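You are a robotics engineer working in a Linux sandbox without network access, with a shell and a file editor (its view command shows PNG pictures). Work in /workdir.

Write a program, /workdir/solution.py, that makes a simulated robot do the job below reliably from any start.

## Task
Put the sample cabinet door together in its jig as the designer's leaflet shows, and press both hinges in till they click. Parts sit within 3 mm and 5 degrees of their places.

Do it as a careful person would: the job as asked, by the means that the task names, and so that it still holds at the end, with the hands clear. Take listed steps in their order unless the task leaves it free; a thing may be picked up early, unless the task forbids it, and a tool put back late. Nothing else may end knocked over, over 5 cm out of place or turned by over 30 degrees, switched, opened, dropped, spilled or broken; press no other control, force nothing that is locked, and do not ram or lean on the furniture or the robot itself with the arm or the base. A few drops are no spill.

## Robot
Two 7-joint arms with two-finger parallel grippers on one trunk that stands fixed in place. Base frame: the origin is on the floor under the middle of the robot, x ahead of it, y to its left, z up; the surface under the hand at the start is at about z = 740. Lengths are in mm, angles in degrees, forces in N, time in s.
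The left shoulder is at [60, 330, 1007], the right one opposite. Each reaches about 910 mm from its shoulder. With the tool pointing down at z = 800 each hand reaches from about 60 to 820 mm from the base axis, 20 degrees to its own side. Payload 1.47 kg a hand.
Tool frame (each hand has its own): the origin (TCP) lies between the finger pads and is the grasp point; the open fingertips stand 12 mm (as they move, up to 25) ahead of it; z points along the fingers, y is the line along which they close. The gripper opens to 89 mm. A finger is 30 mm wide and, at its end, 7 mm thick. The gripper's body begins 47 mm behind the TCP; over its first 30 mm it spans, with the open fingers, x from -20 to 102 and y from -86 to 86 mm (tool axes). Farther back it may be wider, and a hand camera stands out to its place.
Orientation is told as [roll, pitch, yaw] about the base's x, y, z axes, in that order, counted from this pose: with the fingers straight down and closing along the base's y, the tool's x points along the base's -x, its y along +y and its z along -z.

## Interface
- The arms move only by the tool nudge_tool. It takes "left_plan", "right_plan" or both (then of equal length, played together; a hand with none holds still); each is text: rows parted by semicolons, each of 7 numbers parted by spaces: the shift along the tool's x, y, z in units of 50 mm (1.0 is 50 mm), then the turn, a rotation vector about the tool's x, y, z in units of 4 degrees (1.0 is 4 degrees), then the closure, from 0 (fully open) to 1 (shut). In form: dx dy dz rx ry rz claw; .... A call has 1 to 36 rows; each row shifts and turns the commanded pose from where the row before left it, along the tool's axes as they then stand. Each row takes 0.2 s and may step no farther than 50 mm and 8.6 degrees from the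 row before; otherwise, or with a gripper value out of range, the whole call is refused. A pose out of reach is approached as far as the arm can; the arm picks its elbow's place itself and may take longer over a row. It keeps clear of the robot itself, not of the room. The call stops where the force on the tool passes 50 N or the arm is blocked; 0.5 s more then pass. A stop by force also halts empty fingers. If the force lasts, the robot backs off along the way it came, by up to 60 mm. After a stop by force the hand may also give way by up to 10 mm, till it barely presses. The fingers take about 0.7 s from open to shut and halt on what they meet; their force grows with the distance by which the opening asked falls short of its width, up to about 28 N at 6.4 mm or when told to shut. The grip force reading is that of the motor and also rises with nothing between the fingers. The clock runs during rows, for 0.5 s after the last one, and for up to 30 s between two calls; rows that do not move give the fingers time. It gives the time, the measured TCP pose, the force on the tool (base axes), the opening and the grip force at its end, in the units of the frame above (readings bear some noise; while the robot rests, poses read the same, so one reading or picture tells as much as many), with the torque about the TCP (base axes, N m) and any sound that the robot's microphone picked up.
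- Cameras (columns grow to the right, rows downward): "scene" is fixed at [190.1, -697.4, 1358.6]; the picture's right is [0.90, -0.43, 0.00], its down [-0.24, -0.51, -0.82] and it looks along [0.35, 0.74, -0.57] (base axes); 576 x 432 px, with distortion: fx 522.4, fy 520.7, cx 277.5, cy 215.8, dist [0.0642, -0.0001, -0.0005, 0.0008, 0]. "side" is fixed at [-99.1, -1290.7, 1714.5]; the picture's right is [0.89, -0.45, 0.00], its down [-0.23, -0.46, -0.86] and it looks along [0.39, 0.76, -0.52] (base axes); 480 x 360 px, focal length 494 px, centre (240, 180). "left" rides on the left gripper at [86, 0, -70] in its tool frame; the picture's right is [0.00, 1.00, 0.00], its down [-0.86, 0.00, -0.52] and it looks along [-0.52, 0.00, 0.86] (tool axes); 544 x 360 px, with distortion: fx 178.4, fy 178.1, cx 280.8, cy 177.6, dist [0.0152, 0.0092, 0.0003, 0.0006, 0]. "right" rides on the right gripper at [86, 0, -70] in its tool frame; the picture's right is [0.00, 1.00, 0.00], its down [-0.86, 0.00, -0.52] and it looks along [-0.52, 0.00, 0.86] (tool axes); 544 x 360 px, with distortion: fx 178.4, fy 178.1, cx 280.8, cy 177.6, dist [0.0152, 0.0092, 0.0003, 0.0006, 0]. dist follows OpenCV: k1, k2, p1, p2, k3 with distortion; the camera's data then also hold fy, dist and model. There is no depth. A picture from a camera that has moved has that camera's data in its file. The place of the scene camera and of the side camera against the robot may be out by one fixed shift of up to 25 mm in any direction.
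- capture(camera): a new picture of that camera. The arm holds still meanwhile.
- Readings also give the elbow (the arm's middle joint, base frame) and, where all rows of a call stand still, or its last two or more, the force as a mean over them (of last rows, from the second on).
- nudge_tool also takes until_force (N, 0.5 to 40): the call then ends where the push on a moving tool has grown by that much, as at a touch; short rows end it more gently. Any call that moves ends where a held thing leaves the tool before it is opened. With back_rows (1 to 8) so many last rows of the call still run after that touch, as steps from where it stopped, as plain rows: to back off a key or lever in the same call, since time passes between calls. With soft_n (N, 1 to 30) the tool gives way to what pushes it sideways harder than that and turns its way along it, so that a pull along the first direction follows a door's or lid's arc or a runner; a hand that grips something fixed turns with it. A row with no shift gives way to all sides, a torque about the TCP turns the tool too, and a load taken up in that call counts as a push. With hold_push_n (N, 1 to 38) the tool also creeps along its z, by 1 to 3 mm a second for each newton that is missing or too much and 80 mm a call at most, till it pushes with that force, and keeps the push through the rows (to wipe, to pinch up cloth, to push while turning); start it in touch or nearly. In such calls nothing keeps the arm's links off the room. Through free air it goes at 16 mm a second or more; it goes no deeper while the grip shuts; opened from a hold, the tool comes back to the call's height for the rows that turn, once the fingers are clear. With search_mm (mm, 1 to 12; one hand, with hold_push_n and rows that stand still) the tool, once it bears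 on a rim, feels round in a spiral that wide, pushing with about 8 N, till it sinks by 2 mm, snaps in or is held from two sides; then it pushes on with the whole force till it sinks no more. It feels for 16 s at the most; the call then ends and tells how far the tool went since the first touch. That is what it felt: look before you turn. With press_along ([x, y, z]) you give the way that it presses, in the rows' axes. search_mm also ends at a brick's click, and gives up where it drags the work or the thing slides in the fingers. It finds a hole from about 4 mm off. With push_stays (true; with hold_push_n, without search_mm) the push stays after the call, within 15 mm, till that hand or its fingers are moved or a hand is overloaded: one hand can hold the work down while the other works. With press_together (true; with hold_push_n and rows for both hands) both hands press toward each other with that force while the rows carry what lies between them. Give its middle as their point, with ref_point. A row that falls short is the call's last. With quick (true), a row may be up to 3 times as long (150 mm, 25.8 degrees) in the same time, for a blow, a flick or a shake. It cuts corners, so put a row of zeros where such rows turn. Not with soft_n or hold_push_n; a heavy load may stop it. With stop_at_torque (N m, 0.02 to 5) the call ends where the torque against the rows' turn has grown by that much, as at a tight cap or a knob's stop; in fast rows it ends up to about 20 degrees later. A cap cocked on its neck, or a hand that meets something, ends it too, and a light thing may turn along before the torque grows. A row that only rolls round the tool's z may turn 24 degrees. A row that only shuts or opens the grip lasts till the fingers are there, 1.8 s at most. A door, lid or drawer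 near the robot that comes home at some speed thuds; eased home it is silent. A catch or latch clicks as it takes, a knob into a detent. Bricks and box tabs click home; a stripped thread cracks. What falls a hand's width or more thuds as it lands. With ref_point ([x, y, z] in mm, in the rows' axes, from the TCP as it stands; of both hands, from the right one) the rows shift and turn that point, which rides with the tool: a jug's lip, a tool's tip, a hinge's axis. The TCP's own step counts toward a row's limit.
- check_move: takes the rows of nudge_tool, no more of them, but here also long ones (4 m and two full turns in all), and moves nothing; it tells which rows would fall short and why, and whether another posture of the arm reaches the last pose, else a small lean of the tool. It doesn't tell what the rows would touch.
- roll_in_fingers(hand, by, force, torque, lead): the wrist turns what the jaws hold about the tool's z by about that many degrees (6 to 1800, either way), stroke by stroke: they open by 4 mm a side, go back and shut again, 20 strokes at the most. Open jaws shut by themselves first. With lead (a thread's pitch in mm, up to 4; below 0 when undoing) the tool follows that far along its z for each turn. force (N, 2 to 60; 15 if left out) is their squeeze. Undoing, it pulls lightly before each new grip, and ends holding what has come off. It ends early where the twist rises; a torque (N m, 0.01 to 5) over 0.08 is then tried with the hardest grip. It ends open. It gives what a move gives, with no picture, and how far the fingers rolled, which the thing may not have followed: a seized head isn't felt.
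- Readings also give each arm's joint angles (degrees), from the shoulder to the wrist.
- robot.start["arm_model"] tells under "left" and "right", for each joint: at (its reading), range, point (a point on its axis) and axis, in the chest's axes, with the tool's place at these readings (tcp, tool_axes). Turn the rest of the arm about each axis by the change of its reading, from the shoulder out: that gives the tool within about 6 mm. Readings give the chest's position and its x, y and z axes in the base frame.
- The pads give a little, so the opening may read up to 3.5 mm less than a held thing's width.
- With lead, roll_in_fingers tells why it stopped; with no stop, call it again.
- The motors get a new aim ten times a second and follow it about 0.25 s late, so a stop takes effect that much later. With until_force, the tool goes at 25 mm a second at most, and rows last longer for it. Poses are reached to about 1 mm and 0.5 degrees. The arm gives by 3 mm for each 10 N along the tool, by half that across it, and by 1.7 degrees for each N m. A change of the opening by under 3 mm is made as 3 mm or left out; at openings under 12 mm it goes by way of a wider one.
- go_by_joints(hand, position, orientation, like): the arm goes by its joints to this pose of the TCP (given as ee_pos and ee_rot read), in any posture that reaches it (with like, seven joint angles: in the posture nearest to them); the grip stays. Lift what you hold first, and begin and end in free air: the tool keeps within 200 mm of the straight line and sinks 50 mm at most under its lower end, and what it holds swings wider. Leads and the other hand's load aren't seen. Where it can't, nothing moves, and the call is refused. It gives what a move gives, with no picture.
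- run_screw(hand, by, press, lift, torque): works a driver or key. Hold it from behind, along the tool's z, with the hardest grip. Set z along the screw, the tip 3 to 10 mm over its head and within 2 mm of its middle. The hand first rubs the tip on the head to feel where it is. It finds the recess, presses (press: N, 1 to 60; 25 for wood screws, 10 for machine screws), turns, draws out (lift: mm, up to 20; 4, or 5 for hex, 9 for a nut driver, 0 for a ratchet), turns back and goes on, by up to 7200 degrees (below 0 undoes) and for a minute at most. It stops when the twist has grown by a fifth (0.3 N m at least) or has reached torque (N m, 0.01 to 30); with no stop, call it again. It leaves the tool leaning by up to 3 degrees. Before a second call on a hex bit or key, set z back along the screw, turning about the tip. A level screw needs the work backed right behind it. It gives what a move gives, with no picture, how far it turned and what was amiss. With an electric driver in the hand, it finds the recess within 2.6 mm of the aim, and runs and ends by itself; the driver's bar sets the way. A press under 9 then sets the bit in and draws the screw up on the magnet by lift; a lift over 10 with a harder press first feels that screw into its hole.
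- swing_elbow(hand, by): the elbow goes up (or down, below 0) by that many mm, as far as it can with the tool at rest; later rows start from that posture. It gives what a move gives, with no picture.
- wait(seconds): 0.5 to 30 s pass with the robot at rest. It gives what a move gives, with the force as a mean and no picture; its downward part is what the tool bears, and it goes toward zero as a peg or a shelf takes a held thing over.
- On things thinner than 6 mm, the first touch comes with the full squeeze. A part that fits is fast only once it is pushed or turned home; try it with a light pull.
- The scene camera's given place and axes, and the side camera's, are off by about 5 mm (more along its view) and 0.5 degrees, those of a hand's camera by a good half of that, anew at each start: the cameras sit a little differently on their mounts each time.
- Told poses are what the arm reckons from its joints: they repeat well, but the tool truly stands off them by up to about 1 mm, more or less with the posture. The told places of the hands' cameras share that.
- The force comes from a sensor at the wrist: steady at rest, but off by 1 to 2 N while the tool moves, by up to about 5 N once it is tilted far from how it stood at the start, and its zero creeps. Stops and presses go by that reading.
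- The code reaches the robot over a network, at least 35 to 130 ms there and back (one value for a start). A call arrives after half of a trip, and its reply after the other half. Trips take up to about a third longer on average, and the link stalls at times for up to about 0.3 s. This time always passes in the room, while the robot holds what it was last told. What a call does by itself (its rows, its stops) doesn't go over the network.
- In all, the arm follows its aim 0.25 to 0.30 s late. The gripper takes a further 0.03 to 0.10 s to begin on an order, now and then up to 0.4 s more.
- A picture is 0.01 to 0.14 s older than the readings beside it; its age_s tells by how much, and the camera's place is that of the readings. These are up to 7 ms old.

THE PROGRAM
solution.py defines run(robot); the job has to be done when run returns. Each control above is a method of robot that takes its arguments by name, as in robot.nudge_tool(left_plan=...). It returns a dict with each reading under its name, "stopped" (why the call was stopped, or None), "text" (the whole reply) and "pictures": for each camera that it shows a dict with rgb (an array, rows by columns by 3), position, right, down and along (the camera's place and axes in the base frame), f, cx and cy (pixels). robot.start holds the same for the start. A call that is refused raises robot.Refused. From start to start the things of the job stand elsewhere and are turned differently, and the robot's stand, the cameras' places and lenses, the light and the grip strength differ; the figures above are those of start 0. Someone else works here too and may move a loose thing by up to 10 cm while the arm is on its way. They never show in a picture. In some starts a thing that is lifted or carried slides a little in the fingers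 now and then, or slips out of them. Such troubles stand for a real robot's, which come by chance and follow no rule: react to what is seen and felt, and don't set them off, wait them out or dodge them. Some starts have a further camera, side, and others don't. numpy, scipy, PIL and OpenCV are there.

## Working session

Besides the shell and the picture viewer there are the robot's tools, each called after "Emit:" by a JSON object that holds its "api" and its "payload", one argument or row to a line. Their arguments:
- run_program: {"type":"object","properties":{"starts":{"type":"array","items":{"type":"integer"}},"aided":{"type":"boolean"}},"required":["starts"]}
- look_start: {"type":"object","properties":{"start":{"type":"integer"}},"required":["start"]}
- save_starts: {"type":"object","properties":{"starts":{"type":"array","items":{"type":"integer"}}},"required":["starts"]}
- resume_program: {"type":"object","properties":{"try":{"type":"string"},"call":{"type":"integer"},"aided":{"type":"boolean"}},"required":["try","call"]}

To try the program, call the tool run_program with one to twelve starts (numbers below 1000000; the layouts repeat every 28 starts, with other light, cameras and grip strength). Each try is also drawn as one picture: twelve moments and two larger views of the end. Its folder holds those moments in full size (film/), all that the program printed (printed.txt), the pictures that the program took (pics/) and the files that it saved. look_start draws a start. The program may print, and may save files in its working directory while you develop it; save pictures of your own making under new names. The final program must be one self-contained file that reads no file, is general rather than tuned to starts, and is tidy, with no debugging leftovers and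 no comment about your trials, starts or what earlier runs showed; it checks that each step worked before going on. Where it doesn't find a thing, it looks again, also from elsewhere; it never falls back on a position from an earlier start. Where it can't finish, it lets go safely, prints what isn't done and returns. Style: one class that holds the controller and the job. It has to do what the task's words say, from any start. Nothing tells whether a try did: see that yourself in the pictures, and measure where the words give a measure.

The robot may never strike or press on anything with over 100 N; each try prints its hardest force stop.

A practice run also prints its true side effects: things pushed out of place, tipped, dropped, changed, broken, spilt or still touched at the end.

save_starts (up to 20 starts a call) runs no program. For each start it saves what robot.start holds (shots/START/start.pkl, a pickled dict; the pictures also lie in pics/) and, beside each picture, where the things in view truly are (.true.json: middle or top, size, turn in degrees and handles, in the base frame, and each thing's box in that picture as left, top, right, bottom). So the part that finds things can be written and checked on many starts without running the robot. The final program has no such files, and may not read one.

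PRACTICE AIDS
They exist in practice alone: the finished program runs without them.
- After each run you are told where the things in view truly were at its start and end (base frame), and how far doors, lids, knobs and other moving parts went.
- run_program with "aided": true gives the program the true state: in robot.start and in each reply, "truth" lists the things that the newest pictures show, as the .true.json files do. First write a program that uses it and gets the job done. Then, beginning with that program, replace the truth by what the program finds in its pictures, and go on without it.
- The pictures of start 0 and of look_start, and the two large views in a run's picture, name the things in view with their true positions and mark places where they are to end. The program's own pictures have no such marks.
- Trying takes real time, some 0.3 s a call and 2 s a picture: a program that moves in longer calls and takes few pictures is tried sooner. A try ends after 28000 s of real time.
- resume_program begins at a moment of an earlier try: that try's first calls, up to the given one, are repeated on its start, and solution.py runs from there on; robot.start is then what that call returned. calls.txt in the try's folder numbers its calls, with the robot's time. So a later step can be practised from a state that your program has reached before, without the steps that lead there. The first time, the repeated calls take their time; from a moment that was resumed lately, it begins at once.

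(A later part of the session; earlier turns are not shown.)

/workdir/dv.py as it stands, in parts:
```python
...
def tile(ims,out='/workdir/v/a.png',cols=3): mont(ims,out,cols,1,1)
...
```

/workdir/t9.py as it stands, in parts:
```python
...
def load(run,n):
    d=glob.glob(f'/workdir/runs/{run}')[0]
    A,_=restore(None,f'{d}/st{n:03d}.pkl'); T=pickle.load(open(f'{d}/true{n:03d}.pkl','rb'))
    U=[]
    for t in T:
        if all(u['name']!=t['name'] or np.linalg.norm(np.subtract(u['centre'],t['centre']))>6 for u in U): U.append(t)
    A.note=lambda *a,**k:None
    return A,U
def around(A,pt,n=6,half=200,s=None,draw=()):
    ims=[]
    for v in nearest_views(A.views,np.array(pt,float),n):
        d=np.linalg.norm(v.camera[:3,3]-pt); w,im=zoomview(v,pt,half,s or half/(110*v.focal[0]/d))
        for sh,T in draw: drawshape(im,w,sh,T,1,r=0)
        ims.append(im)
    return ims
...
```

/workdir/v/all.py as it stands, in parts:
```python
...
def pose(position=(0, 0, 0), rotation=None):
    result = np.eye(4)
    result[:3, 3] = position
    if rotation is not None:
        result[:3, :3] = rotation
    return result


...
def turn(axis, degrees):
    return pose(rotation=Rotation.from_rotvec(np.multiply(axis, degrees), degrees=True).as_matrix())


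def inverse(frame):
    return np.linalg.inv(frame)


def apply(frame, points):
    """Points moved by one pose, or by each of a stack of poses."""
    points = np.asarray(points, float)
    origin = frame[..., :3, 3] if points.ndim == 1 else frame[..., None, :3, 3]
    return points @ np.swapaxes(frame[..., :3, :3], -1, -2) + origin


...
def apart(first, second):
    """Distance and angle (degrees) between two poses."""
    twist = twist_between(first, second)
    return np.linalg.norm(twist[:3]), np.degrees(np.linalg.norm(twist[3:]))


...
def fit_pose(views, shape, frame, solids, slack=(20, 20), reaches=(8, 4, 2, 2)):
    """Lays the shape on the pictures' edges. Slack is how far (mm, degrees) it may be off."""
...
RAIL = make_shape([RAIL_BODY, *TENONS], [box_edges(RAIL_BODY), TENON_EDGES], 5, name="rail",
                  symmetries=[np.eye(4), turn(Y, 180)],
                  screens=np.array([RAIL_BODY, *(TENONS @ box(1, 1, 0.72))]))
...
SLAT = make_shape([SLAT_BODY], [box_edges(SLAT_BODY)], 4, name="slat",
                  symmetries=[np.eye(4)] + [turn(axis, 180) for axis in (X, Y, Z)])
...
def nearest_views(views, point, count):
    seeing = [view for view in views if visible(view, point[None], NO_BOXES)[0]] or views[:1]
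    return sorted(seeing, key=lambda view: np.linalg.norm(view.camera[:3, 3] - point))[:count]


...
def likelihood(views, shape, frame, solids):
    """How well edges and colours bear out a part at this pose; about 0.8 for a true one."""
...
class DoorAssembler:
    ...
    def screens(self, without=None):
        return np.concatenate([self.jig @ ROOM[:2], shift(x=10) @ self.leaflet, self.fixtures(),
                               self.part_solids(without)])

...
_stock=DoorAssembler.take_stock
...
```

```bash
cd /workdir; cat dev/log.py dev/drop.py; cat dv.py; cat t9.py t12.py; cat tr.sh rs.sh; ls runs | tail -30
```

```text
import pickle, time as _time, os as _os
class Tap:
    """dev: logs every call"""
    def __init__(s, robot):
        s.r=robot; s.start=robot.start; s.Refused=robot.Refused; s.n=0; s.f=open('trace.txt','w'); s.t0=_time.time(); s.true=None; s.seen=[]
    def __getattr__(s,name):
        def call(**kw):
            try: r=getattr(s.r,name)(**kw)
            except s.Refused as x:
                print(f'-- refused {name} {x}',file=s.f,flush=True); raise
            s.n+=1
            if name=='capture': s.true=r.get('truth'); s.seen.append(s.true or [])
            h=kw.get('hand') or kw.get('camera') or ('left' if 'left_plan' in kw else 'right')
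            o={k:v for k,v in kw.items() if not k.endswith('_plan') and k not in('hand','camera','position','orientation','like')}
            if name=='capture': print(f'#{s.n} capture {h}',file=s.f,flush=True)
            else:
                extra=[l for l in r['text'].split('\n') if not l.startswith(('t:','left_','right_','chest','left joints','right joints','stops so far'))]
                print(f"#{s.n} t{r['t']:.0f}/{_time.time()-s.t0:.0f} {name[:5]} {h} {o or ''} p{r[h+'_ee_pos']} F{r[h+'_wrist_force']} M{r[h+'_moment']} o{r[h+'_opening']}",
                      *( [np.round(r[h+'_joint angles']).astype(int), 'dq %.0f'%np.abs(np.array(kw['like'])-r[h+'_joint angles']).max()] if 'like' in kw else []),*[e[:230] for e in extra],file=s.f,flush=True)
            return r
        return call
def slim(v):
    d=dict(vars(v)); d['image']=np.clip(v.image,0,255).round().astype(np.uint8); return d
np.set_printoptions(suppress=True,precision=2,linewidth=170,legacy='1.25')

def _canvas(v,s=2):
    return cv2.resize(np.clip(v.image[...,::-1]*1.1,0,255).astype(np.uint8),None,fx=s,fy=s,interpolation=cv2.INTER_CUBIC)
def _note(self,*a,view=None,part=None,frame=None,shapes=(),say=False):
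    t=' '.join(('%.2f'%x if isinstance(x,(float,np.floating)) else str(x)) for x in a)
    print('   >',t,file=self.robot.f,flush=True)
    if say and a[0] in ("ERROR",): print(t)
    if view is not None:
        im=_canvas(view)
        for sh,T in list(shapes)+([(part.shape,frame)] if part is not None else []):
            p,_=sh.outline(apply(inverse(T),view.camera[:3,3])); p=apply(T,p)
            for q in (project(view,p[visible(view,p,np.concatenate([self.screens(part),T@sh.screens]))])+.5)*2-.5:
                cv2.circle(im,(int(round(q[0])),int(round(q[1]))),1,(0,0,255),-1)
        cv2.putText(im,t[:70],(5,20),0,.6,(0,255,255),2); cv2.imwrite('n%03d_%s.jpg'%(self.robot.n,a[0]),im)
        pickle.dump((slim(view),None if part is None else (part.shape.name,frame),self.screens(part)),open('n%03d_%s.pkl'%(self.robot.n,a[0]),'wb'))
DoorAssembler.note=_note
_SH={s.name:s for s in (RAIL,SLAT,STILE,HINGE)}
_IM={}
def _imfile(o):
    if id(o) not in _IM:
        f=_os.path.abspath('im%03d.npy'%len(_IM)); np.save(f,np.clip(o,0,255).round().astype(np.uint8)); _IM[id(o)]=(f,o)
    return _IM[id(o)][0]
class _P(pickle.Pickler):
    def persistent_id(s,o):
        if isinstance(o,np.ndarray) and o.shape[1:]==(544,3): return ('img',cv2.imencode('.png',np.clip(o,0,255).round().astype(np.uint8))[1].tobytes()) if 0 else ('imf',_imfile(o))
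        for k,v in _SH.items():
            if o is v: return ('shape',k)
        for i,v in enumerate(SEATS):
            if o is v: return ('seat',i)
class _U(pickle.Unpickler):
    def persistent_load(s,p): return np.load(p[1]).astype(np.float32) if p[0]=='imf' else _SH[p[1]] if p[0]=='shape' else SEATS[p[1]]
def checkpoint(A,tag='',extra=None):
    d={k:v for k,v in vars(A).items() if k not in('robot','reading','views')}
    if getattr(A.robot,'vid',None) is not A.views:
        A.robot.vid=A.views; A.robot.vfile=_os.path.abspath('views%03d.pkl'%A.robot.n)
        pickle.dump([slim(v) for v in A.views],open(A.robot.vfile,'wb'))
    d['views']=A.robot.vfile
    with open('ck%03d.pkl'%A.robot.n,'wb') as f: _P(f).dump((d,extra,{k:v for k,v in A.reading.items() if k not in('pictures','truth')}))
    print('== checkpoint',A.robot.n,tag,file=A.robot.f,flush=True)
def restore(robot,path):
    d,extra,reading=_U(open(path,'rb')).load()
    A=DoorAssembler.__new__(DoorAssembler); vars(A).update(d)
    if robot is None: robot=SimpleNamespace(start=reading,Refused=KeyError)
    A.robot=Tap(robot); A.reading=robot.start; A.robot.n=int(path[-7:-4])
    A.views=[SimpleNamespace(**{'paint':None,**v,'image':v['image'].astype(np.float32)}) for v in pickle.load(open(A.views,'rb'))]
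    A.robot.vid=A.views; A.robot.vfile=d['views']
    return A,extra
def _truth(self,part,frame):
    T=[t for t in (self.robot.true or []) if part.shape.name in t['name'].replace('hinge stile','stile' if part.shape is HINGE else 'hinge stile')]
    if not T: return ''
    t=min(T,key=lambda t:np.linalg.norm(t['centre']-frame[:3,3])); ext=np.abs((frame@part.shape.solids)[:,2,:3]).sum(1)+(frame@part.shape.solids)[:,2,3]
    return 'T%s tilt %s/%.0f'%(np.round(t['centre']-frame[:3,3],1),t.get('tilt'),np.degrees(np.arccos(min(1,abs(frame[2,2])))))
DoorAssembler.truth=_truth
DoorAssembler.mark=lambda self: checkpoint(self,[q.name for q in self.open_seats()])
def run(robot):
    DoorAssembler(Tap(robot)).run()
_stock=DoorAssembler.take_stock
def _ts(self,views):
    true={}
    for T in self.robot.seen:
        for t in T:
            if any(k in t['name'] for k in ('slat','rail','hinge')): true[t['name'],tuple(np.round(np.divide(t['centre'],3)))]=t
    self.robot.seen=self.robot.seen[-30:]
    pickle.dump(list(true.values()),open('true%03d.pkl'%self.robot.n,'wb'))
    old=self.views; self.views=views; checkpoint(self,'stock'); _os.rename('ck%03d.pkl'%self.robot.n,'st%03d.pkl'%self.robot.n); self.views=old
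    t0=_time.time(); _stock(self,views)
    if true:
        for p in self.parts:
            d=min(np.linalg.norm(t['centre']-p.pose[:3,3]) for t in true.values())
            if d>3.5: self.note('FALSE',p.shape.name,p.pose[:3,3].round(),d,say=True)
    self.note('stocked',len(self.parts),'%.0fs'%(_time.time()-t0),say=len(self.parts)<12)
DoorAssembler.take_stock=_ts
_survey=DoorAssembler.survey
def _sv(self,places,unseen):
    if places is SURVEY: self.robot.seen=[]
    return _survey(self,places,unseen)
DoorAssembler.survey=_sv

# dev: lets parts fall on the way, to exercise the recovery
import random as _r
DROP_P=0.4; DROP_MAX=4
_pick,_swing,_lineup=DoorAssembler.pick,DoorAssembler.swing,DoorAssembler.line_up
def _drop(self,hand):
    self.dropin=None; self.drops=getattr(self,'drops',0)+1; part=self.held[hand]
    self.note('INJECT drop',part.shape.name,apply(inverse(self.jig),self.held_pose(part)[:3,3]).round(),say=True)
    self.set_opening(hand,min(88,part.width+14)); self.nudge(hand,np.zeros((3,6))); self.set_opening(hand,0)
def _lu(self,plan):
    rr=_r.Random(int(self.robot.n*7+abs(self.jig[0,3])*1000)); self.dropin=None
    if rr.random()<DROP_P and getattr(self,'drops',0)<DROP_MAX:
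        if rr.random()<0.3: _drop(self,plan.hand); return None
        self.dropin=rr.uniform(0.05,0.95)*np.abs(plan.place_joints-self.joints(plan.hand)).max()
    out=_lineup(self,plan); self.dropin=None
    return out
def _sw(self,hand,goal,splits=3):
    if self.held[hand] and getattr(self,'dropin',None) is not None and splits==3:
        q=self.joints(hand); d=np.abs(goal-q).max()
        if d>self.dropin:
            _swing(self,hand,q+(goal-q)*self.dropin/d,2); _drop(self,hand); return False
        self.dropin-=d
    return _swing(self,hand,goal,splits)
DoorAssembler.line_up=_lu; DoorAssembler.swing=_sw
# dev helpers: exec'd after src
import glob,pickle,json,time
_src=''.join(open(f).read() for f in sorted(glob.glob('/workdir/src/*.py'))); _src+=open('/workdir/dev/log.py').read(); open('/workdir/v/all.py','w').write(_src); exec(compile(_src,'/workdir/v/all.py','exec'))
from truth import things
from mont import mont
np.set_printoptions(suppress=True,precision=2,linewidth=170,legacy='1.25')
def loadviews(p):
    V=[]
    for d in pickle.load(open(p,'rb')):
        v=SimpleNamespace(**{'paint':None,**d}); v.image=v.image.astype(np.float32); V.append(v)
    return V
def canvas(v,s=2):
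    im=cv2.resize(np.clip(v.image[...,::-1]*1.15,0,255).astype(np.uint8),None,fx=s,fy=s,interpolation=cv2.INTER_CUBIC)
    return im
def dots(im,v,pts,s=2,col=(0,0,255),r=0):
    for p in project(v,pts):
        q=(p+.5)*s-.5
        if 0<=q[0]<im.shape[1]-1 and 0<=q[1]<im.shape[0]-1:
            if r: cv2.circle(im,(int(round(q[0])),int(round(q[1]))),r,col,-1)
            else: im[int(round(q[1])),int(round(q[0]))]=col
def drawshape(im,v,shape,T,s=2,col=(0,0,255),solids=NO_BOXES,r=1):
    p,_=shape.outline(apply(inverse(T),v.camera[:3,3])); p=apply(T,p)
    dots(im,v,p[visible(v,p,np.concatenate([solids,T@shape.screens]))],s,col,r)
def drawboxes(im,v,boxes,s=2,col=(0,0,255),sp=1.5):
    p,_=edge_samples(np.concatenate([box_edges(b) for b in boxes]),sp)
    dots(im,v,p[visible(v,p,np.array(boxes))],s,col)
def crop(im,v,pt,half,s):
    c=((project(v,np.array([pt],float))[0]+.5)*s).astype(int)
    pad=cv2.copyMakeBorder(im,2000,2000,2000,2000,0)
    c=np.clip(c,-1500,3000)
    return pad[c[1]+2000-half:c[1]+2000+half,c[0]+2000-half:c[0]+2000+half]
def tile(ims,out='/workdir/v/a.png',cols=3): mont(ims,out,cols,1,1)
def fitbox(V,J,b,solids=NO_BOXES,reaches=(6,4,3,2,2),top=True,free=(0,1,2,3,5)):
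    b=np.array(b,float)
    def samp(b):
        B=box(b[0:2],b[2:4],b[4:6]); E=box_edges(B,top)
        return B,E
    for reach in reaches:
        B,E=samp(b); cnt=[max(1,round(np.linalg.norm(e[1]-e[0])/2.5)) for e in E]
        def pts(b):
            E=samp(b)[1]
            return apply(J,np.concatenate([e[0]+((np.arange(c)+1.5)/(c+2))[:,None]*(e[1]-e[0]) for e,c in zip(E,cnt)]))
        T=np.concatenate([np.tile(unit(e[1]-e[0]),(c,1)) for e,c in zip(E,cnt)])@J[:3,:3].T
        P=pts(b); D=np.stack([(pts(b+0.01*np.eye(6)[k])-P)/0.01 for k in free],-1)
        rows=[]
        for v in V:
            m=visible(v,P,np.concatenate([solids,[J@B]]))
            if m.sum()<3: continue
            sl,o,w=edge_matches(v,P[m],T[m],reach)
            rows.append((np.einsum('ni,nik->nk',sl,D[m]),o,w))
        A,o,w=map(np.concatenate,zip(*rows))
        b[list(free)]+=robust_step(A,o,w,reach/2,np.zeros(len(free)),np.full(len(free),10.))
    return b
class Fake:
    class Refused(Exception): pass
    def __init__(s,n): s.start=pickle.load(open(f'/workdir/shots/{n}/start.pkl','rb'))
def truejig(s):
    K=[t for t in things(s%28) if t['name']=='knob stile'][0]['centre']; return shift(K[0]+15,K[1],749)
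import os
def dataset(s):
    c=f'/workdir/v/cache{s}.pkl'
    V=loadviews(sorted(glob.glob(f'/workdir/runs/0[01][089]_start{s}/views.pkl'))[-1])
    if not os.path.exists(c):
        for v in V: v.camera=v.tool@CAMERA_MOUNT
        pickle.dump(calibrate(V,JIG,truejig(s),NO_BOXES),open(c,'wb'))
    J,C=pickle.load(open(c,'rb'))
    for v in V: v.camera=v.tool@C[v.hand]
    return V,J,C
def truepose(t):
    return pose(t['centre'])@turn(Z,t['yaw'])
def zoomview(v,pt,half,s):
    """a view cropped round a point and enlarged; draw on it with s=1"""
    c=project(v,np.array([pt],float))[0]
    M=np.array([[s,0,half-s*c[0]],[0,s,half-s*c[1]]])
    w=SimpleNamespace(**vars(v)); w.image=cv2.warpAffine(v.image,M,(2*half,2*half),flags=cv2.INTER_CUBIC)
    w.focal=v.focal*s; w.centre=(v.centre-c)*s+half
    return w,canvas(w,1)
def balanced(s):
    R=sorted(glob.glob(f'/workdir/runs/0[01][09]_start{s}/cal.pkl'))
    if R:
        J,C,_,_=pickle.load(open(R[-1],'rb')); return loadviews(R[-1].replace('cal.pkl','views.pkl')),J,C
    V,J,C=dataset(s)
    for h in HANDS:
        W=[v for v in V if v.hand==h]
        white=usual(colour_samples(W,apply(J,[(x,y,45) for x in (-8,8) for y in range(-190,191,10)]),J@JIG.solids))
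        for v in W: v.image=v.image*(200/white).astype(np.float32)
    return V,J,C
def loadnote(p):
    d,pf,scr=pickle.load(open(p,'rb')); v=SimpleNamespace(**{'paint':None,**d}); v.image=v.image.astype(np.float32)
    return v,pf and _SH[pf[0]],pf and pf[1],scr
exec(open('dv.py').read())
import sys
SH={'rail':RAIL,'slat':SLAT,'barrel':HINGE,'hinge stile':STILE}
def shape_of(t): return next(v for k,v in SH.items() if k in t['name'])
def load(run,n):
    d=glob.glob(f'/workdir/runs/{run}')[0]
    A,_=restore(None,f'{d}/st{n:03d}.pkl'); T=pickle.load(open(f'{d}/true{n:03d}.pkl','rb'))
    U=[]
    for t in T:
        if all(u['name']!=t['name'] or np.linalg.norm(np.subtract(u['centre'],t['centre']))>6 for u in U): U.append(t)
    A.note=lambda *a,**k:None
    return A,U
def around(A,pt,n=6,half=200,s=None,draw=()):
    ims=[]
    for v in nearest_views(A.views,np.array(pt,float),n):
        d=np.linalg.norm(v.camera[:3,3]-pt); w,im=zoomview(v,pt,half,s or half/(110*v.focal[0]/d))
        for sh,T in draw: drawshape(im,w,sh,T,1,r=0)
        ims.append(im)
    return ims
if __name__=='__main__':
  for d in sorted(glob.glob('runs/023*')):
    last=None
    for f in sorted(glob.glob(d+'/st*.pkl'),key=lambda f:int(f.split('/st')[-1][:-4])):
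        n=int(f.split('/st')[-1][:-4]); T=pickle.load(open(f'{d}/true{n:03d}.pkl','rb'))
        J=truejig(int(d.split('start')[1]))
        key=sorted({(t['name'][-4:],*(np.subtract(t['centre'],J[:3,3])).astype(int),t['yaw'],t['tilt']) for t in T if 'slat' in t['name'] and not (t['tilt'] in(0,1,180,179) and abs(abs(t['yaw'])-90)<2)})
        k2=[tuple(np.round(np.array(k[1:4])/10)) for k in key]
        if k2!=last and key: print(d[5:],n,[k[1:] for k in key])
        last=k2
# replays every saved stock of the given runs and compares with the truth
exec(open('t9.py').read().split("if __name__")[0])
for pat in sys.argv[1:]:
  for d in sorted(glob.glob('runs/'+pat)):
    last=None; prev=None
    for f in sorted(glob.glob(d+'/st*.pkl'),key=lambda f:int(f.split('/st')[-1][:-4])):
        n=int(f.split('/st')[-1][:-4]); A,T=load(d[5:],n)
        key=np.array(sorted(t['centre'] for t in T))
        if last is not None and len(last)==len(key) and np.linalg.norm(key[:,None]-last,axis=-1).min(1).max()<5: continue
        last=key
        A.parts=[q for q in A.parts if q.seat or min(np.linalg.norm(t['centre']-q.pose[:3,3]) for t in T)<30 or q.pose[0,3]-A.jig[0,3]<180]
        t0=time.time(); _stock(A,A.views); out=[]
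        for p in A.parts:
            e=min([np.linalg.norm(t['centre']-p.pose[:3,3]) for t in T if shape_of(t) is p.shape]+[999])
            if e>3.5: out.append('FALSE %s %s %.0f'%(p.shape.name,apply(inverse(A.jig),p.pose[:3,3]).round(),e))
        for t in T:
            if min([np.linalg.norm(t['centre']-p.pose[:3,3]) for p in A.parts if shape_of(t) is p.shape]+[999])>8: out.append('MISS %s %s %s'%(t['name'],apply(inverse(A.jig),t['centre']).round(),t['tilt']))
        print(d[-2:],n,len(A.views),len(A.parts),'%.0fs'%(time.time()-t0),*out,sep=' | ',flush=True)
#!/bin/bash
# usage: tr.sh rundir [fromcall] [tocall] : notes only, with call numbers
awk -v a=${2:-0} -v b=${3:-99999} '/^#/{n=substr($1,2)+0; if($0~/stopped|sound|heard/ && $0!~/changed by as much/ && n>=a && n<=b) print substr($0,1,12) substr($0,index($0," o")); next} n>=a && n<=b {print n, $0}' /workdir/runs/$1*/trace.txt | sed 's/   > //; s/  */ /g; s/\[ /[/g; s/array//g' | cut -c1-${W:-170}
#!/bin/bash
# usage: rs.sh rundirprefix call : build a solution that resumes from a checkpoint
d=$(ls -d /workdir/runs/$1*)
cat > /workdir/dev/resume.py <<F
def run(robot):
    A,_=restore(robot,'$d/ck$(printf %03d $2).pkl')
    $3
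    A.build(); A.park(A.working); print([s.name for s in A.open_seats()])
F
/workdir/build.sh dev/log.py dev/resume.py
010_start26
010_start27
011_start0
012_start0
013_start0
014_start0
015_start0
016_start0
017_start0
018_start0
019_start0
020_start0
020_start1
020_start4
020_start5
021_start0
022_start12
022_start19
022_start21
022_start22
022_start3
022_start4
023_start30
023_start33
023_start34
023_start35
023_start36
023_start37
023_start38
023_start39
```

View /workdir/start0/pics/000_scene.png

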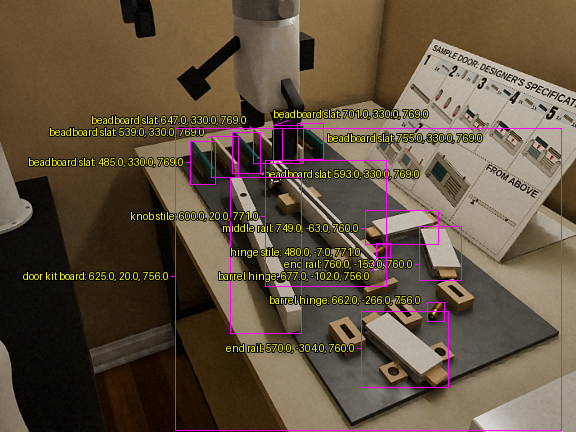

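```bash
cd /workdir && ls runs/023_start36/st*.pkl runs/023_start38/st*.pkl runs/023_start35/st*.pkl; W=170 ./tr.sh 023_start36 | grep -E "SETBACK|INJECT|stock |plan|pick " | head -70
```

```text
runs/023_start35/st031.pkl
runs/023_start35/st131.pkl
runs/023_start35/st232.pkl
runs/023_start35/st284.pkl
runs/023_start35/st314.pkl
runs/023_start35/st354.pkl
runs/023_start35/st384.pkl
runs/023_start35/st414.pkl
runs/023_start35/st444.pkl
runs/023_start35/st488.pkl
runs/023_start35/st518.pkl
runs/023_start35/st548.pkl
runs/023_start35/st588.pkl
runs/023_start35/st618.pkl
runs/023_start35/st657.pkl
runs/023_start36/st031.pkl
runs/023_start36/st080.pkl
runs/023_start36/st131.pkl
runs/023_start36/st180.pkl
runs/023_start36/st234.pkl
runs/023_start36/st343.pkl
runs/023_start36/st385.pkl
runs/023_start36/st429.pkl
runs/023_start36/st469.pkl
runs/023_start36/st515.pkl
runs/023_start36/st698.pkl
runs/023_start36/st750.pkl
runs/023_start36/st801.pkl
runs/023_start36/st854.pkl
runs/023_start36/st905.pkl
runs/023_start38/st029.pkl
runs/023_start38/st1004.pkl
runs/023_start38/st1061.pkl
runs/023_start38/st1113.pkl
runs/023_start38/st1163.pkl
runs/023_start38/st1214.pkl
runs/023_start38/st226.pkl
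runs/023_start38/st354.pkl
runs/023_start38/st409.pkl
runs/023_start38/st558.pkl
runs/023_start38/st613.pkl
runs/023_start38/st662.pkl
runs/023_start38/st771.pkl
runs/023_start38/st901.pkl
runs/023_start38/st950.pkl
31 stock [('hinge stile', ([495., 71., 771.]), ([0., 0.])), ('slat', ([486., 381., 768.]), ([1., 1.])), ('slat', ([540., 381., 767.]), ([-1., -1.])), ('slat', ([594., 381
35 plan right rail the middle rail 16.10 [3.95 11.34 0.8 ] 0 45.00 [1. -0. 0. -21.62 -0. 44.58] [2.78 0. ]
38 pick 40.00 0.91 [-0.83 1.13 2.6 ] -0.49
40 pick 0 0.92 [-0.57 0.83 3.2 ] -0.13
45 INJECT drop rail [3. -235. 143.]
50 SETBACK
80 stock [('hinge stile', ([494., 71., 771.]), ([0., 0.])), ('slat', ([486., 381., 768.]), ([2., 2.])), ('slat', ([540., 381., 769.]), ([-2., -2.])), ('slat', ([594., 381
80 plan right rail the left end rail 2.16 [1.63 0.01 0.53] 0 45.00 [0.94 0. 0.34 -13.01 0. 9.82] [-2.08 0. ]
86 pick 40.00 0.93 [0.65 -0.05 0.2 ] -0.11
88 pick 0 0.92 [0.66 0. 0.25] -0.07
93 INJECT drop rail [37. -182. 127.]
98 SETBACK
131 stock [('hinge stile', ([494., 71., 770.]), ([0., 0.])), ('slat', ([486., 381., 768.]), ([3., 3.])), ('slat', ([540., 381., 768.]), ([-3., -3.])), ('slat', ([594., 38
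136 plan right rail the left end rail 2.72 [1.63 0.61 0.48] 0 45.00 [0.87 -0. -0.5 -13.08 -0. -6.12] [8.6 -1.23]
139 pick 40.00 0.90 [0.1 -0.29 0.34] 0.14
141 pick 0 0.90 [-0.07 -0.03 0.06] -0.02
145 INJECT drop rail [63. -91. 99.]
150 SETBACK
180 stock [('hinge stile', ([494., 71., 771.]), ([0., 0.])), ('slat', ([486., 381., 768.]), ([4., 4.])), ('slat', ([540., 381., 769.]), ([-4., -4.])), ('slat', ([594., 38
188 plan right rail the middle rail 3.02 [1.79 0.33 0.91] 0 45.00 [1. -0. 0. -14.42 -0. 17.83] [2. 1.73]
191 pick 40.00 0.86 [0.3 -0.48 0.29] -0.05
193 pick 0 0.88 [0.35 -0.31 0.3 ] -0.09
199 INJECT drop rail [-91. -344. 97.]
204 SETBACK
234 stock [('hinge stile', ([494., 71., 771.]), ([0., 0.])), ('slat', ([486., 381., 768.]), ([5., 5.])), ('slat', ([540., 381., 769.]), ([-5., -5.])), ('slat', ([594., 38
239 plan right rail the left end rail 4.70 [2.45 1.47 0.78] 0 45.00 [0.94 -0. -0.34 -18.41 -0. -18.74] [1.54 -1.17]
243 pick 40.00 0.91 [0.04 -0.43 0.39] -0.15
245 pick 0 0.95 [0.16 0.01 0.41] -0.13
266 plan right rail the middle rail 5.24 [3.02 1.55 0.67] 0 45.00 [0.77 -0. -0.64 -19.74 -0. -11.7 ] [0. 2.94]
271 pick 40.00 0.92 [0.67 0.19 0.74] -0.17
273 pick 0 0.85 [0.79 0.02 0.75] -0.16
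300 plan right rail the right end rail 6.72 [2.66 2.84 1.23] 0 22.00 [-0. -0.87 -0.5 -0. 25.81 -32.05] [0. -3.6]
308 pick 40.00 0.46 [1.35 -0.62 0.21] -0.04
310 pick 0 0.43 [1.39 -0.64 0.33] 0.07
310 SETBACK
343 stock [('hinge stile', ([494., 71., 771.]), ([0., 0.])), ('slat', ([486., 381., 768.]), ([6., 6.])), ('slat', ([540., 381., 769.]), ([-6., -6.])), ('slat', ([594., 38
343 plan right rail the right end rail 9.03 [2.62 3.84 2.57] 0 22.00 [-0. -0.94 -0.34 -0. 27.65 -27.09] [0. -7.61]
350 pick 40.00 0.47 [0.16 -1.23 0.85] -0.22
352 pick 0 0.43 [0.36 -0.92 0.73] -0.11
352 SETBACK
385 stock [('hinge stile', ([494., 71., 771.]), ([0., 0.])), ('slat', ([486., 381., 768.]), ([7., 7.])), ('slat', ([540., 381., 769.]), ([-7., -7.])), ('slat', ([594., 38
385 plan right rail the right end rail 10.17 [3.55 5.51 1.11] 0 22.00 [-0. -0.77 -0.64 -0. 31.5 -28.47] [0. -11.43]
394 pick 40.00 0.44 [0.88 -0.91 0.45] -0.20
394 SETBACK
429 stock [('hinge stile', ([495., 71., 771.]), ([0., 0.])), ('slat', ([486., 381., 768.]), ([8., 8.])), ('slat', ([540., 381., 769.]), ([-8., -8.])), ('slat', ([594., 38
429 plan right rail the right end rail 11.79 [2.5 6.71 2.58] 0 22.00 [-0. -0.94 -0.34 -0. 23.55 -36.01] [0. -15.32]
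436 pick 40.00 0.43 [0.21 -0.36 -0.1 ] -2.70
436 SETBACK
469 stock [('hinge stile', ([494., 71., 770.]), ([0., 0.])), ('slat', ([486., 381., 768.]), ([9., 9.])), ('slat', ([540., 381., 768.]), ([-9., -9.])), ('slat', ([594., 38
469 plan right rail the right end rail 13.16 [3.55 8.5 1.11] 0 22.00 [-0. -0.77 -0.64 -0. 31.5 -28.47] [0. -19.21]
478 pick 40.00 0.46 [0.93 -1.32 0.21] 0.01
480 pick 0 0.39 [1.28 -0.68 0.39] -0.20
480 SETBACK
515 stock [('hinge stile', ([494., 71., 770.]), ([0., 0.])), ('slat', ([486., 381., 768.]), ([10., 10.])), ('slat', ([540., 381., 768.]), ([-10., -10.])), ('slat', ([594.
515 plan right rail the right end rail 14.75 [2.62 9.56 2.57] 0 22.00 [-0. -0.94 -0.34 -0. 27.65 -27.09] [0. -22.73]
522 pick 40.00 0.49 [0.67 -1.71 0.06] -0.16
524 pick 0 0.46 [0.27 -1.92 0.26] 0.04
545 plan left slat the teal slat of row 1 4.90 [3.88 0. 1.02] 0 8.00 [0. 0.34 -0.94 0. 27.99 26.97] [10. 10.]
551 pick 40.00 0.95 [-0.61 -0.92 0.1 ] -0.07
553 pick 0 0.92 [-0.86 -1.17 0.21] 0.02
577 plan left slat the cream slat of row 1 4.99 [3.88 0.01 1.1 ] 0 8.00 [-0. -0.34 -0.94 -0. -27.99 26.97] [-10. -10.]
581 pick 40.00 0.93 [-0.92 -0.22 0.34] -0.02
583 pick 0 0.95 [-0.79 -0.21 0.13] -0.03
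655 SETBACK
698 stock [('slat', ([614., -18., 800.]), ([-1., -1.])), ('hinge stile', ([495., 71., 772.]), ([0., 0.])), ('slat', ([486., 381., 768.]), ([11., 11.])), ('slat', ([540., 
698 plan right slat the cream slat of row 1 17.41 [4.57 12.27 0.58] 0 8.00 [0. 0.34 -0.94 0. 27.99 30.57] [-1. -1.]
702 pick 40.00 0.91 [-0.34 0. -0.52] 0.04
704 pick 0 0.87 [-0.28 0.01 -1.62] 0.02
707 SETBACK
750 stock [('slat', ([614., -18., 801.]), ([-2., -2.])), ('hinge stile', ([495., 71., 773.]), ([0., 0.])), ('slat', ([486., 381., 769.]), ([12., 12.])), ('slat', ([540., 
```

```bash
cd /workdir && (timeout 560 python3 t12.py '023_start3[68]' '022*' 2>&1 | tail -50)
```

```text
36 | 31 | 14 | 12 | 5s
36 | 80 | 12 | 12 | 2s
36 | 131 | 12 | 12 | 5s
36 | 180 | 12 | 12 | 5s
36 | 234 | 12 | 12 | 2s
36 | 343 | 12 | 12 | 0s
36 | 698 | 12 | 12 | 1s | FALSE slat [ 84. 311.  26.] 5
38 | 29 | 14 | 12 | 7s
38 | 226 | 12 | 12 | 6s
38 | 354 | 12 | 12 | 3s
38 | 409 | 12 | 12 | 3s
38 | 558 | 12 | 12 | 10s | FALSE slat [-22. 311.  17.] 4 | FALSE slat [-64. -62.   7.] 4 | FALSE slat [-93. -70.  17.] 15 | MISS beadboard slat [-86. -70.   4.] 90
38 | 771 | 12 | 12 | 6s | FALSE slat [-22. 312.  17.] 4
38 | 901 | 12 | 12 | 10s | FALSE slat [-92. -70.  26.] 22 | MISS beadboard slat [-86. -70.   4.] 90
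38 | 1061 | 12 | 12 | 10s | FALSE slat [-92. -71.  24.] 21 | MISS beadboard slat [-85. -70.   4.] 90
```

```bash
cd /workdir && cat > t7.py <<'E'
exec(open('t9.py').read().split("if __name__")[0])
ims=[]
for run,n in (('023_start36',343),('023_start38',29),('023_start38',226)):
    A,T=load(run,n)
    if n==29: A.parts=[]
    _stock(A,A.views)
    for p in A.parts:
        if p.shape is RAIL and not p.seat:
            scr=A.screens(p); near=nearest_views(A.views,p.pose[:3,3],6)
            t=min([t for t in T if 'rail' in t['name']],key=lambda t:np.linalg.norm(t['centre']-p.pose[:3,3]))
            print(run,n,t['name'],t['centre']-p.pose[:3,3],t['tilt'],'zrow',p.pose[2,:3],'lik %.2f'%likelihood(A.views,RAIL,p.pose,scr),p.signs)
            for roll in (-30,-15,15,30):
                f=fit_pose(near,RAIL,p.pose@turn(Z,roll),scr,(8,10),(5,3,2,2))
                print('   ',roll,np.round(apart(p.pose,f),1),'%.2f'%likelihood(A.views,RAIL,f,scr),t['centre']-f[:3,3])
            if run.endswith('36'): ims+=around(A,p.pose[:3,3],6,200,draw=[(RAIL,p.pose)])
tile(ims)
E
python3 t7.py
```

```text
023_start36 343 end rail [1.36 0.79 1.69] 90 zrow [-0.74  0.67 -0.  ] lik 0.64 [ 0.  -7.6]
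    -30 [ 2.9 30.6] 0.49 [1.48 2.31 4.11]
    -15 [ 4.6 15. ] 0.56 [1.52 1.52 6.26]
    15 [3.2 7.4] 0.75 [ 1.26 -0.46 -1.26]
    30 [ 6.7 20.5] 0.54 [ 1.16 -3.25 -3.7 ]
023_start38 29 end rail [ 1.02  0.79 -0.14] 90 zrow [-1.   -0.   -0.01] lik 0.80 [ 0.  -0.8]
    -30 [ 1.8 27.8] 0.47 [ 0.49  1.23 -1.84]
    -15 [0.  0.1] 0.80 [ 1.01  0.8  -0.14]
    15 [0. 0.] 0.80 [ 1.03  0.79 -0.14]
    30 [0.  0.1] 0.80 [ 1.03  0.78 -0.13]
023_start38 29 middle rail [ 0.95 -0.06 -0.59] 83 zrow [-0.98 -0.18  0.12] lik 0.84 [0. 0.]
    -30 [0.  0.1] 0.84 [ 0.93 -0.07 -0.58]
    -15 [0.  0.1] 0.84 [ 0.94 -0.06 -0.59]
    15 [0.  0.1] 0.84 [ 0.96 -0.07 -0.58]
    30 [0.2 1.1] 0.84 [ 1.09 -0.15 -0.48]
023_start38 29 end rail [0.89 0.58 0.13] 59 zrow [-0.86 -0.   -0.51] lik 0.89 [-2.64  2.84]
    -30 [0. 0.] 0.89 [0.9  0.59 0.12]
    -15 [0. 0.] 0.89 [0.89 0.58 0.13]
    15 [0. 0.] 0.89 [0.89 0.58 0.13]
    30 [ 1.5 15.2] 0.49 [ 0.52  1.73 -0.7 ]
```

View /workdir/v/a.png

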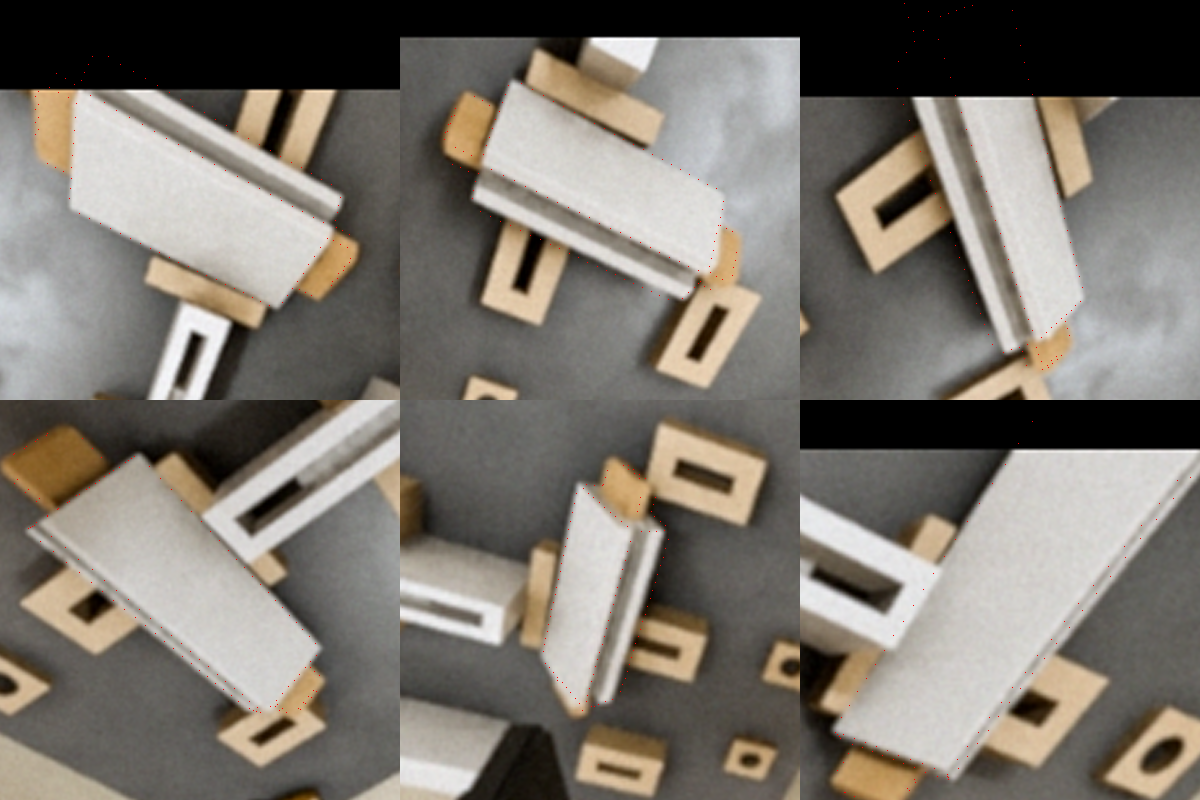

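```bash
cd /workdir && cat > t7.py <<'E'
exec(open('t9.py').read().split("if __name__")[0])
ims=[]
for run,n in (('023_start38',901),):
    A,T=load(run,n)
    print([ (p.shape.name,apply(inverse(A.jig),p.pose[:3,3]).round(),p.seat and p.seat.name) for p in A.parts])
    _stock(A,A.views)
    for p in A.parts:
        if p.shape is SLAT and not p.seat:
            scr=A.screens(p); near=nearest_views(A.views,p.pose[:3,3],6)
            t=min([t for t in T if 'slat' in t['name']],key=lambda t:np.linalg.norm(t['centre']-p.pose[:3,3]))
            print(run,n,t['name'],t['centre']-p.pose[:3,3],t['tilt'],t['yaw'],'zrow',p.pose[2,:3],'lik %.2f'%likelihood(A.views,SLAT,p.pose,scr),p.signs)
            if np.linalg.norm(t['centre']-p.pose[:3,3])>8: ims+=around(A,p.pose[:3,3],6,200,draw=[(SLAT,p.pose)])
tile(ims)
E
python3 t7.py
```

```text
[('slat', array([-0., 89., 57.]), 'the teal slat of row 1'), ('rail', array([-0., -0., 98.]), 'the middle rail'), ('rail', array([  -0., -177.,   98.]), 'the right end rail'), ('rail', array([ -0., 178.,  99.]), 'the left end rail'), ('hinge stile', array([-120.,   -0.,   23.]), None), ('slat', array([-130.,  310.,   19.]), None), ('slat', array([-22., 312.,  17.]), None), ('slat', array([ 63., -51., 324.]), None), ('slat', array([-63., -62.,   9.]), None), ('slat', array([230., -78.,  17.]), None), ('hinge', array([ 102., -199.,    7.]), None), ('hinge', array([-184., -117.,    2.]), None)]
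023_start38 901 beadboard slat [-0.44  0.22  1.53] 0 -90.0 zrow [-0.01  0.    1.  ] lik 0.81 [9. 9.]
023_start38 901 beadboard slat [-0.09 -0.67  2.52] 0 -90.0 zrow [-0.02  0.01  1.  ] lik 0.81 [9. 9.]
023_start38 901 beadboard slat [1.38 0.74 1.13] 110 92.0 zrow [-0.94  0.    0.33] lik 0.76 [-5. -5.]
023_start38 901 beadboard slat [-120.81   38.26  -10.97] 90 -83.0 zrow [ 0.69 -0.   -0.73] lik 0.68 [-5. -5.]
023_start38 901 beadboard slat [-0.21  0.33  1.59] 90 -83.0 zrow [-1.   -0.01 -0.  ] lik 0.95 [-1. -1.]
```

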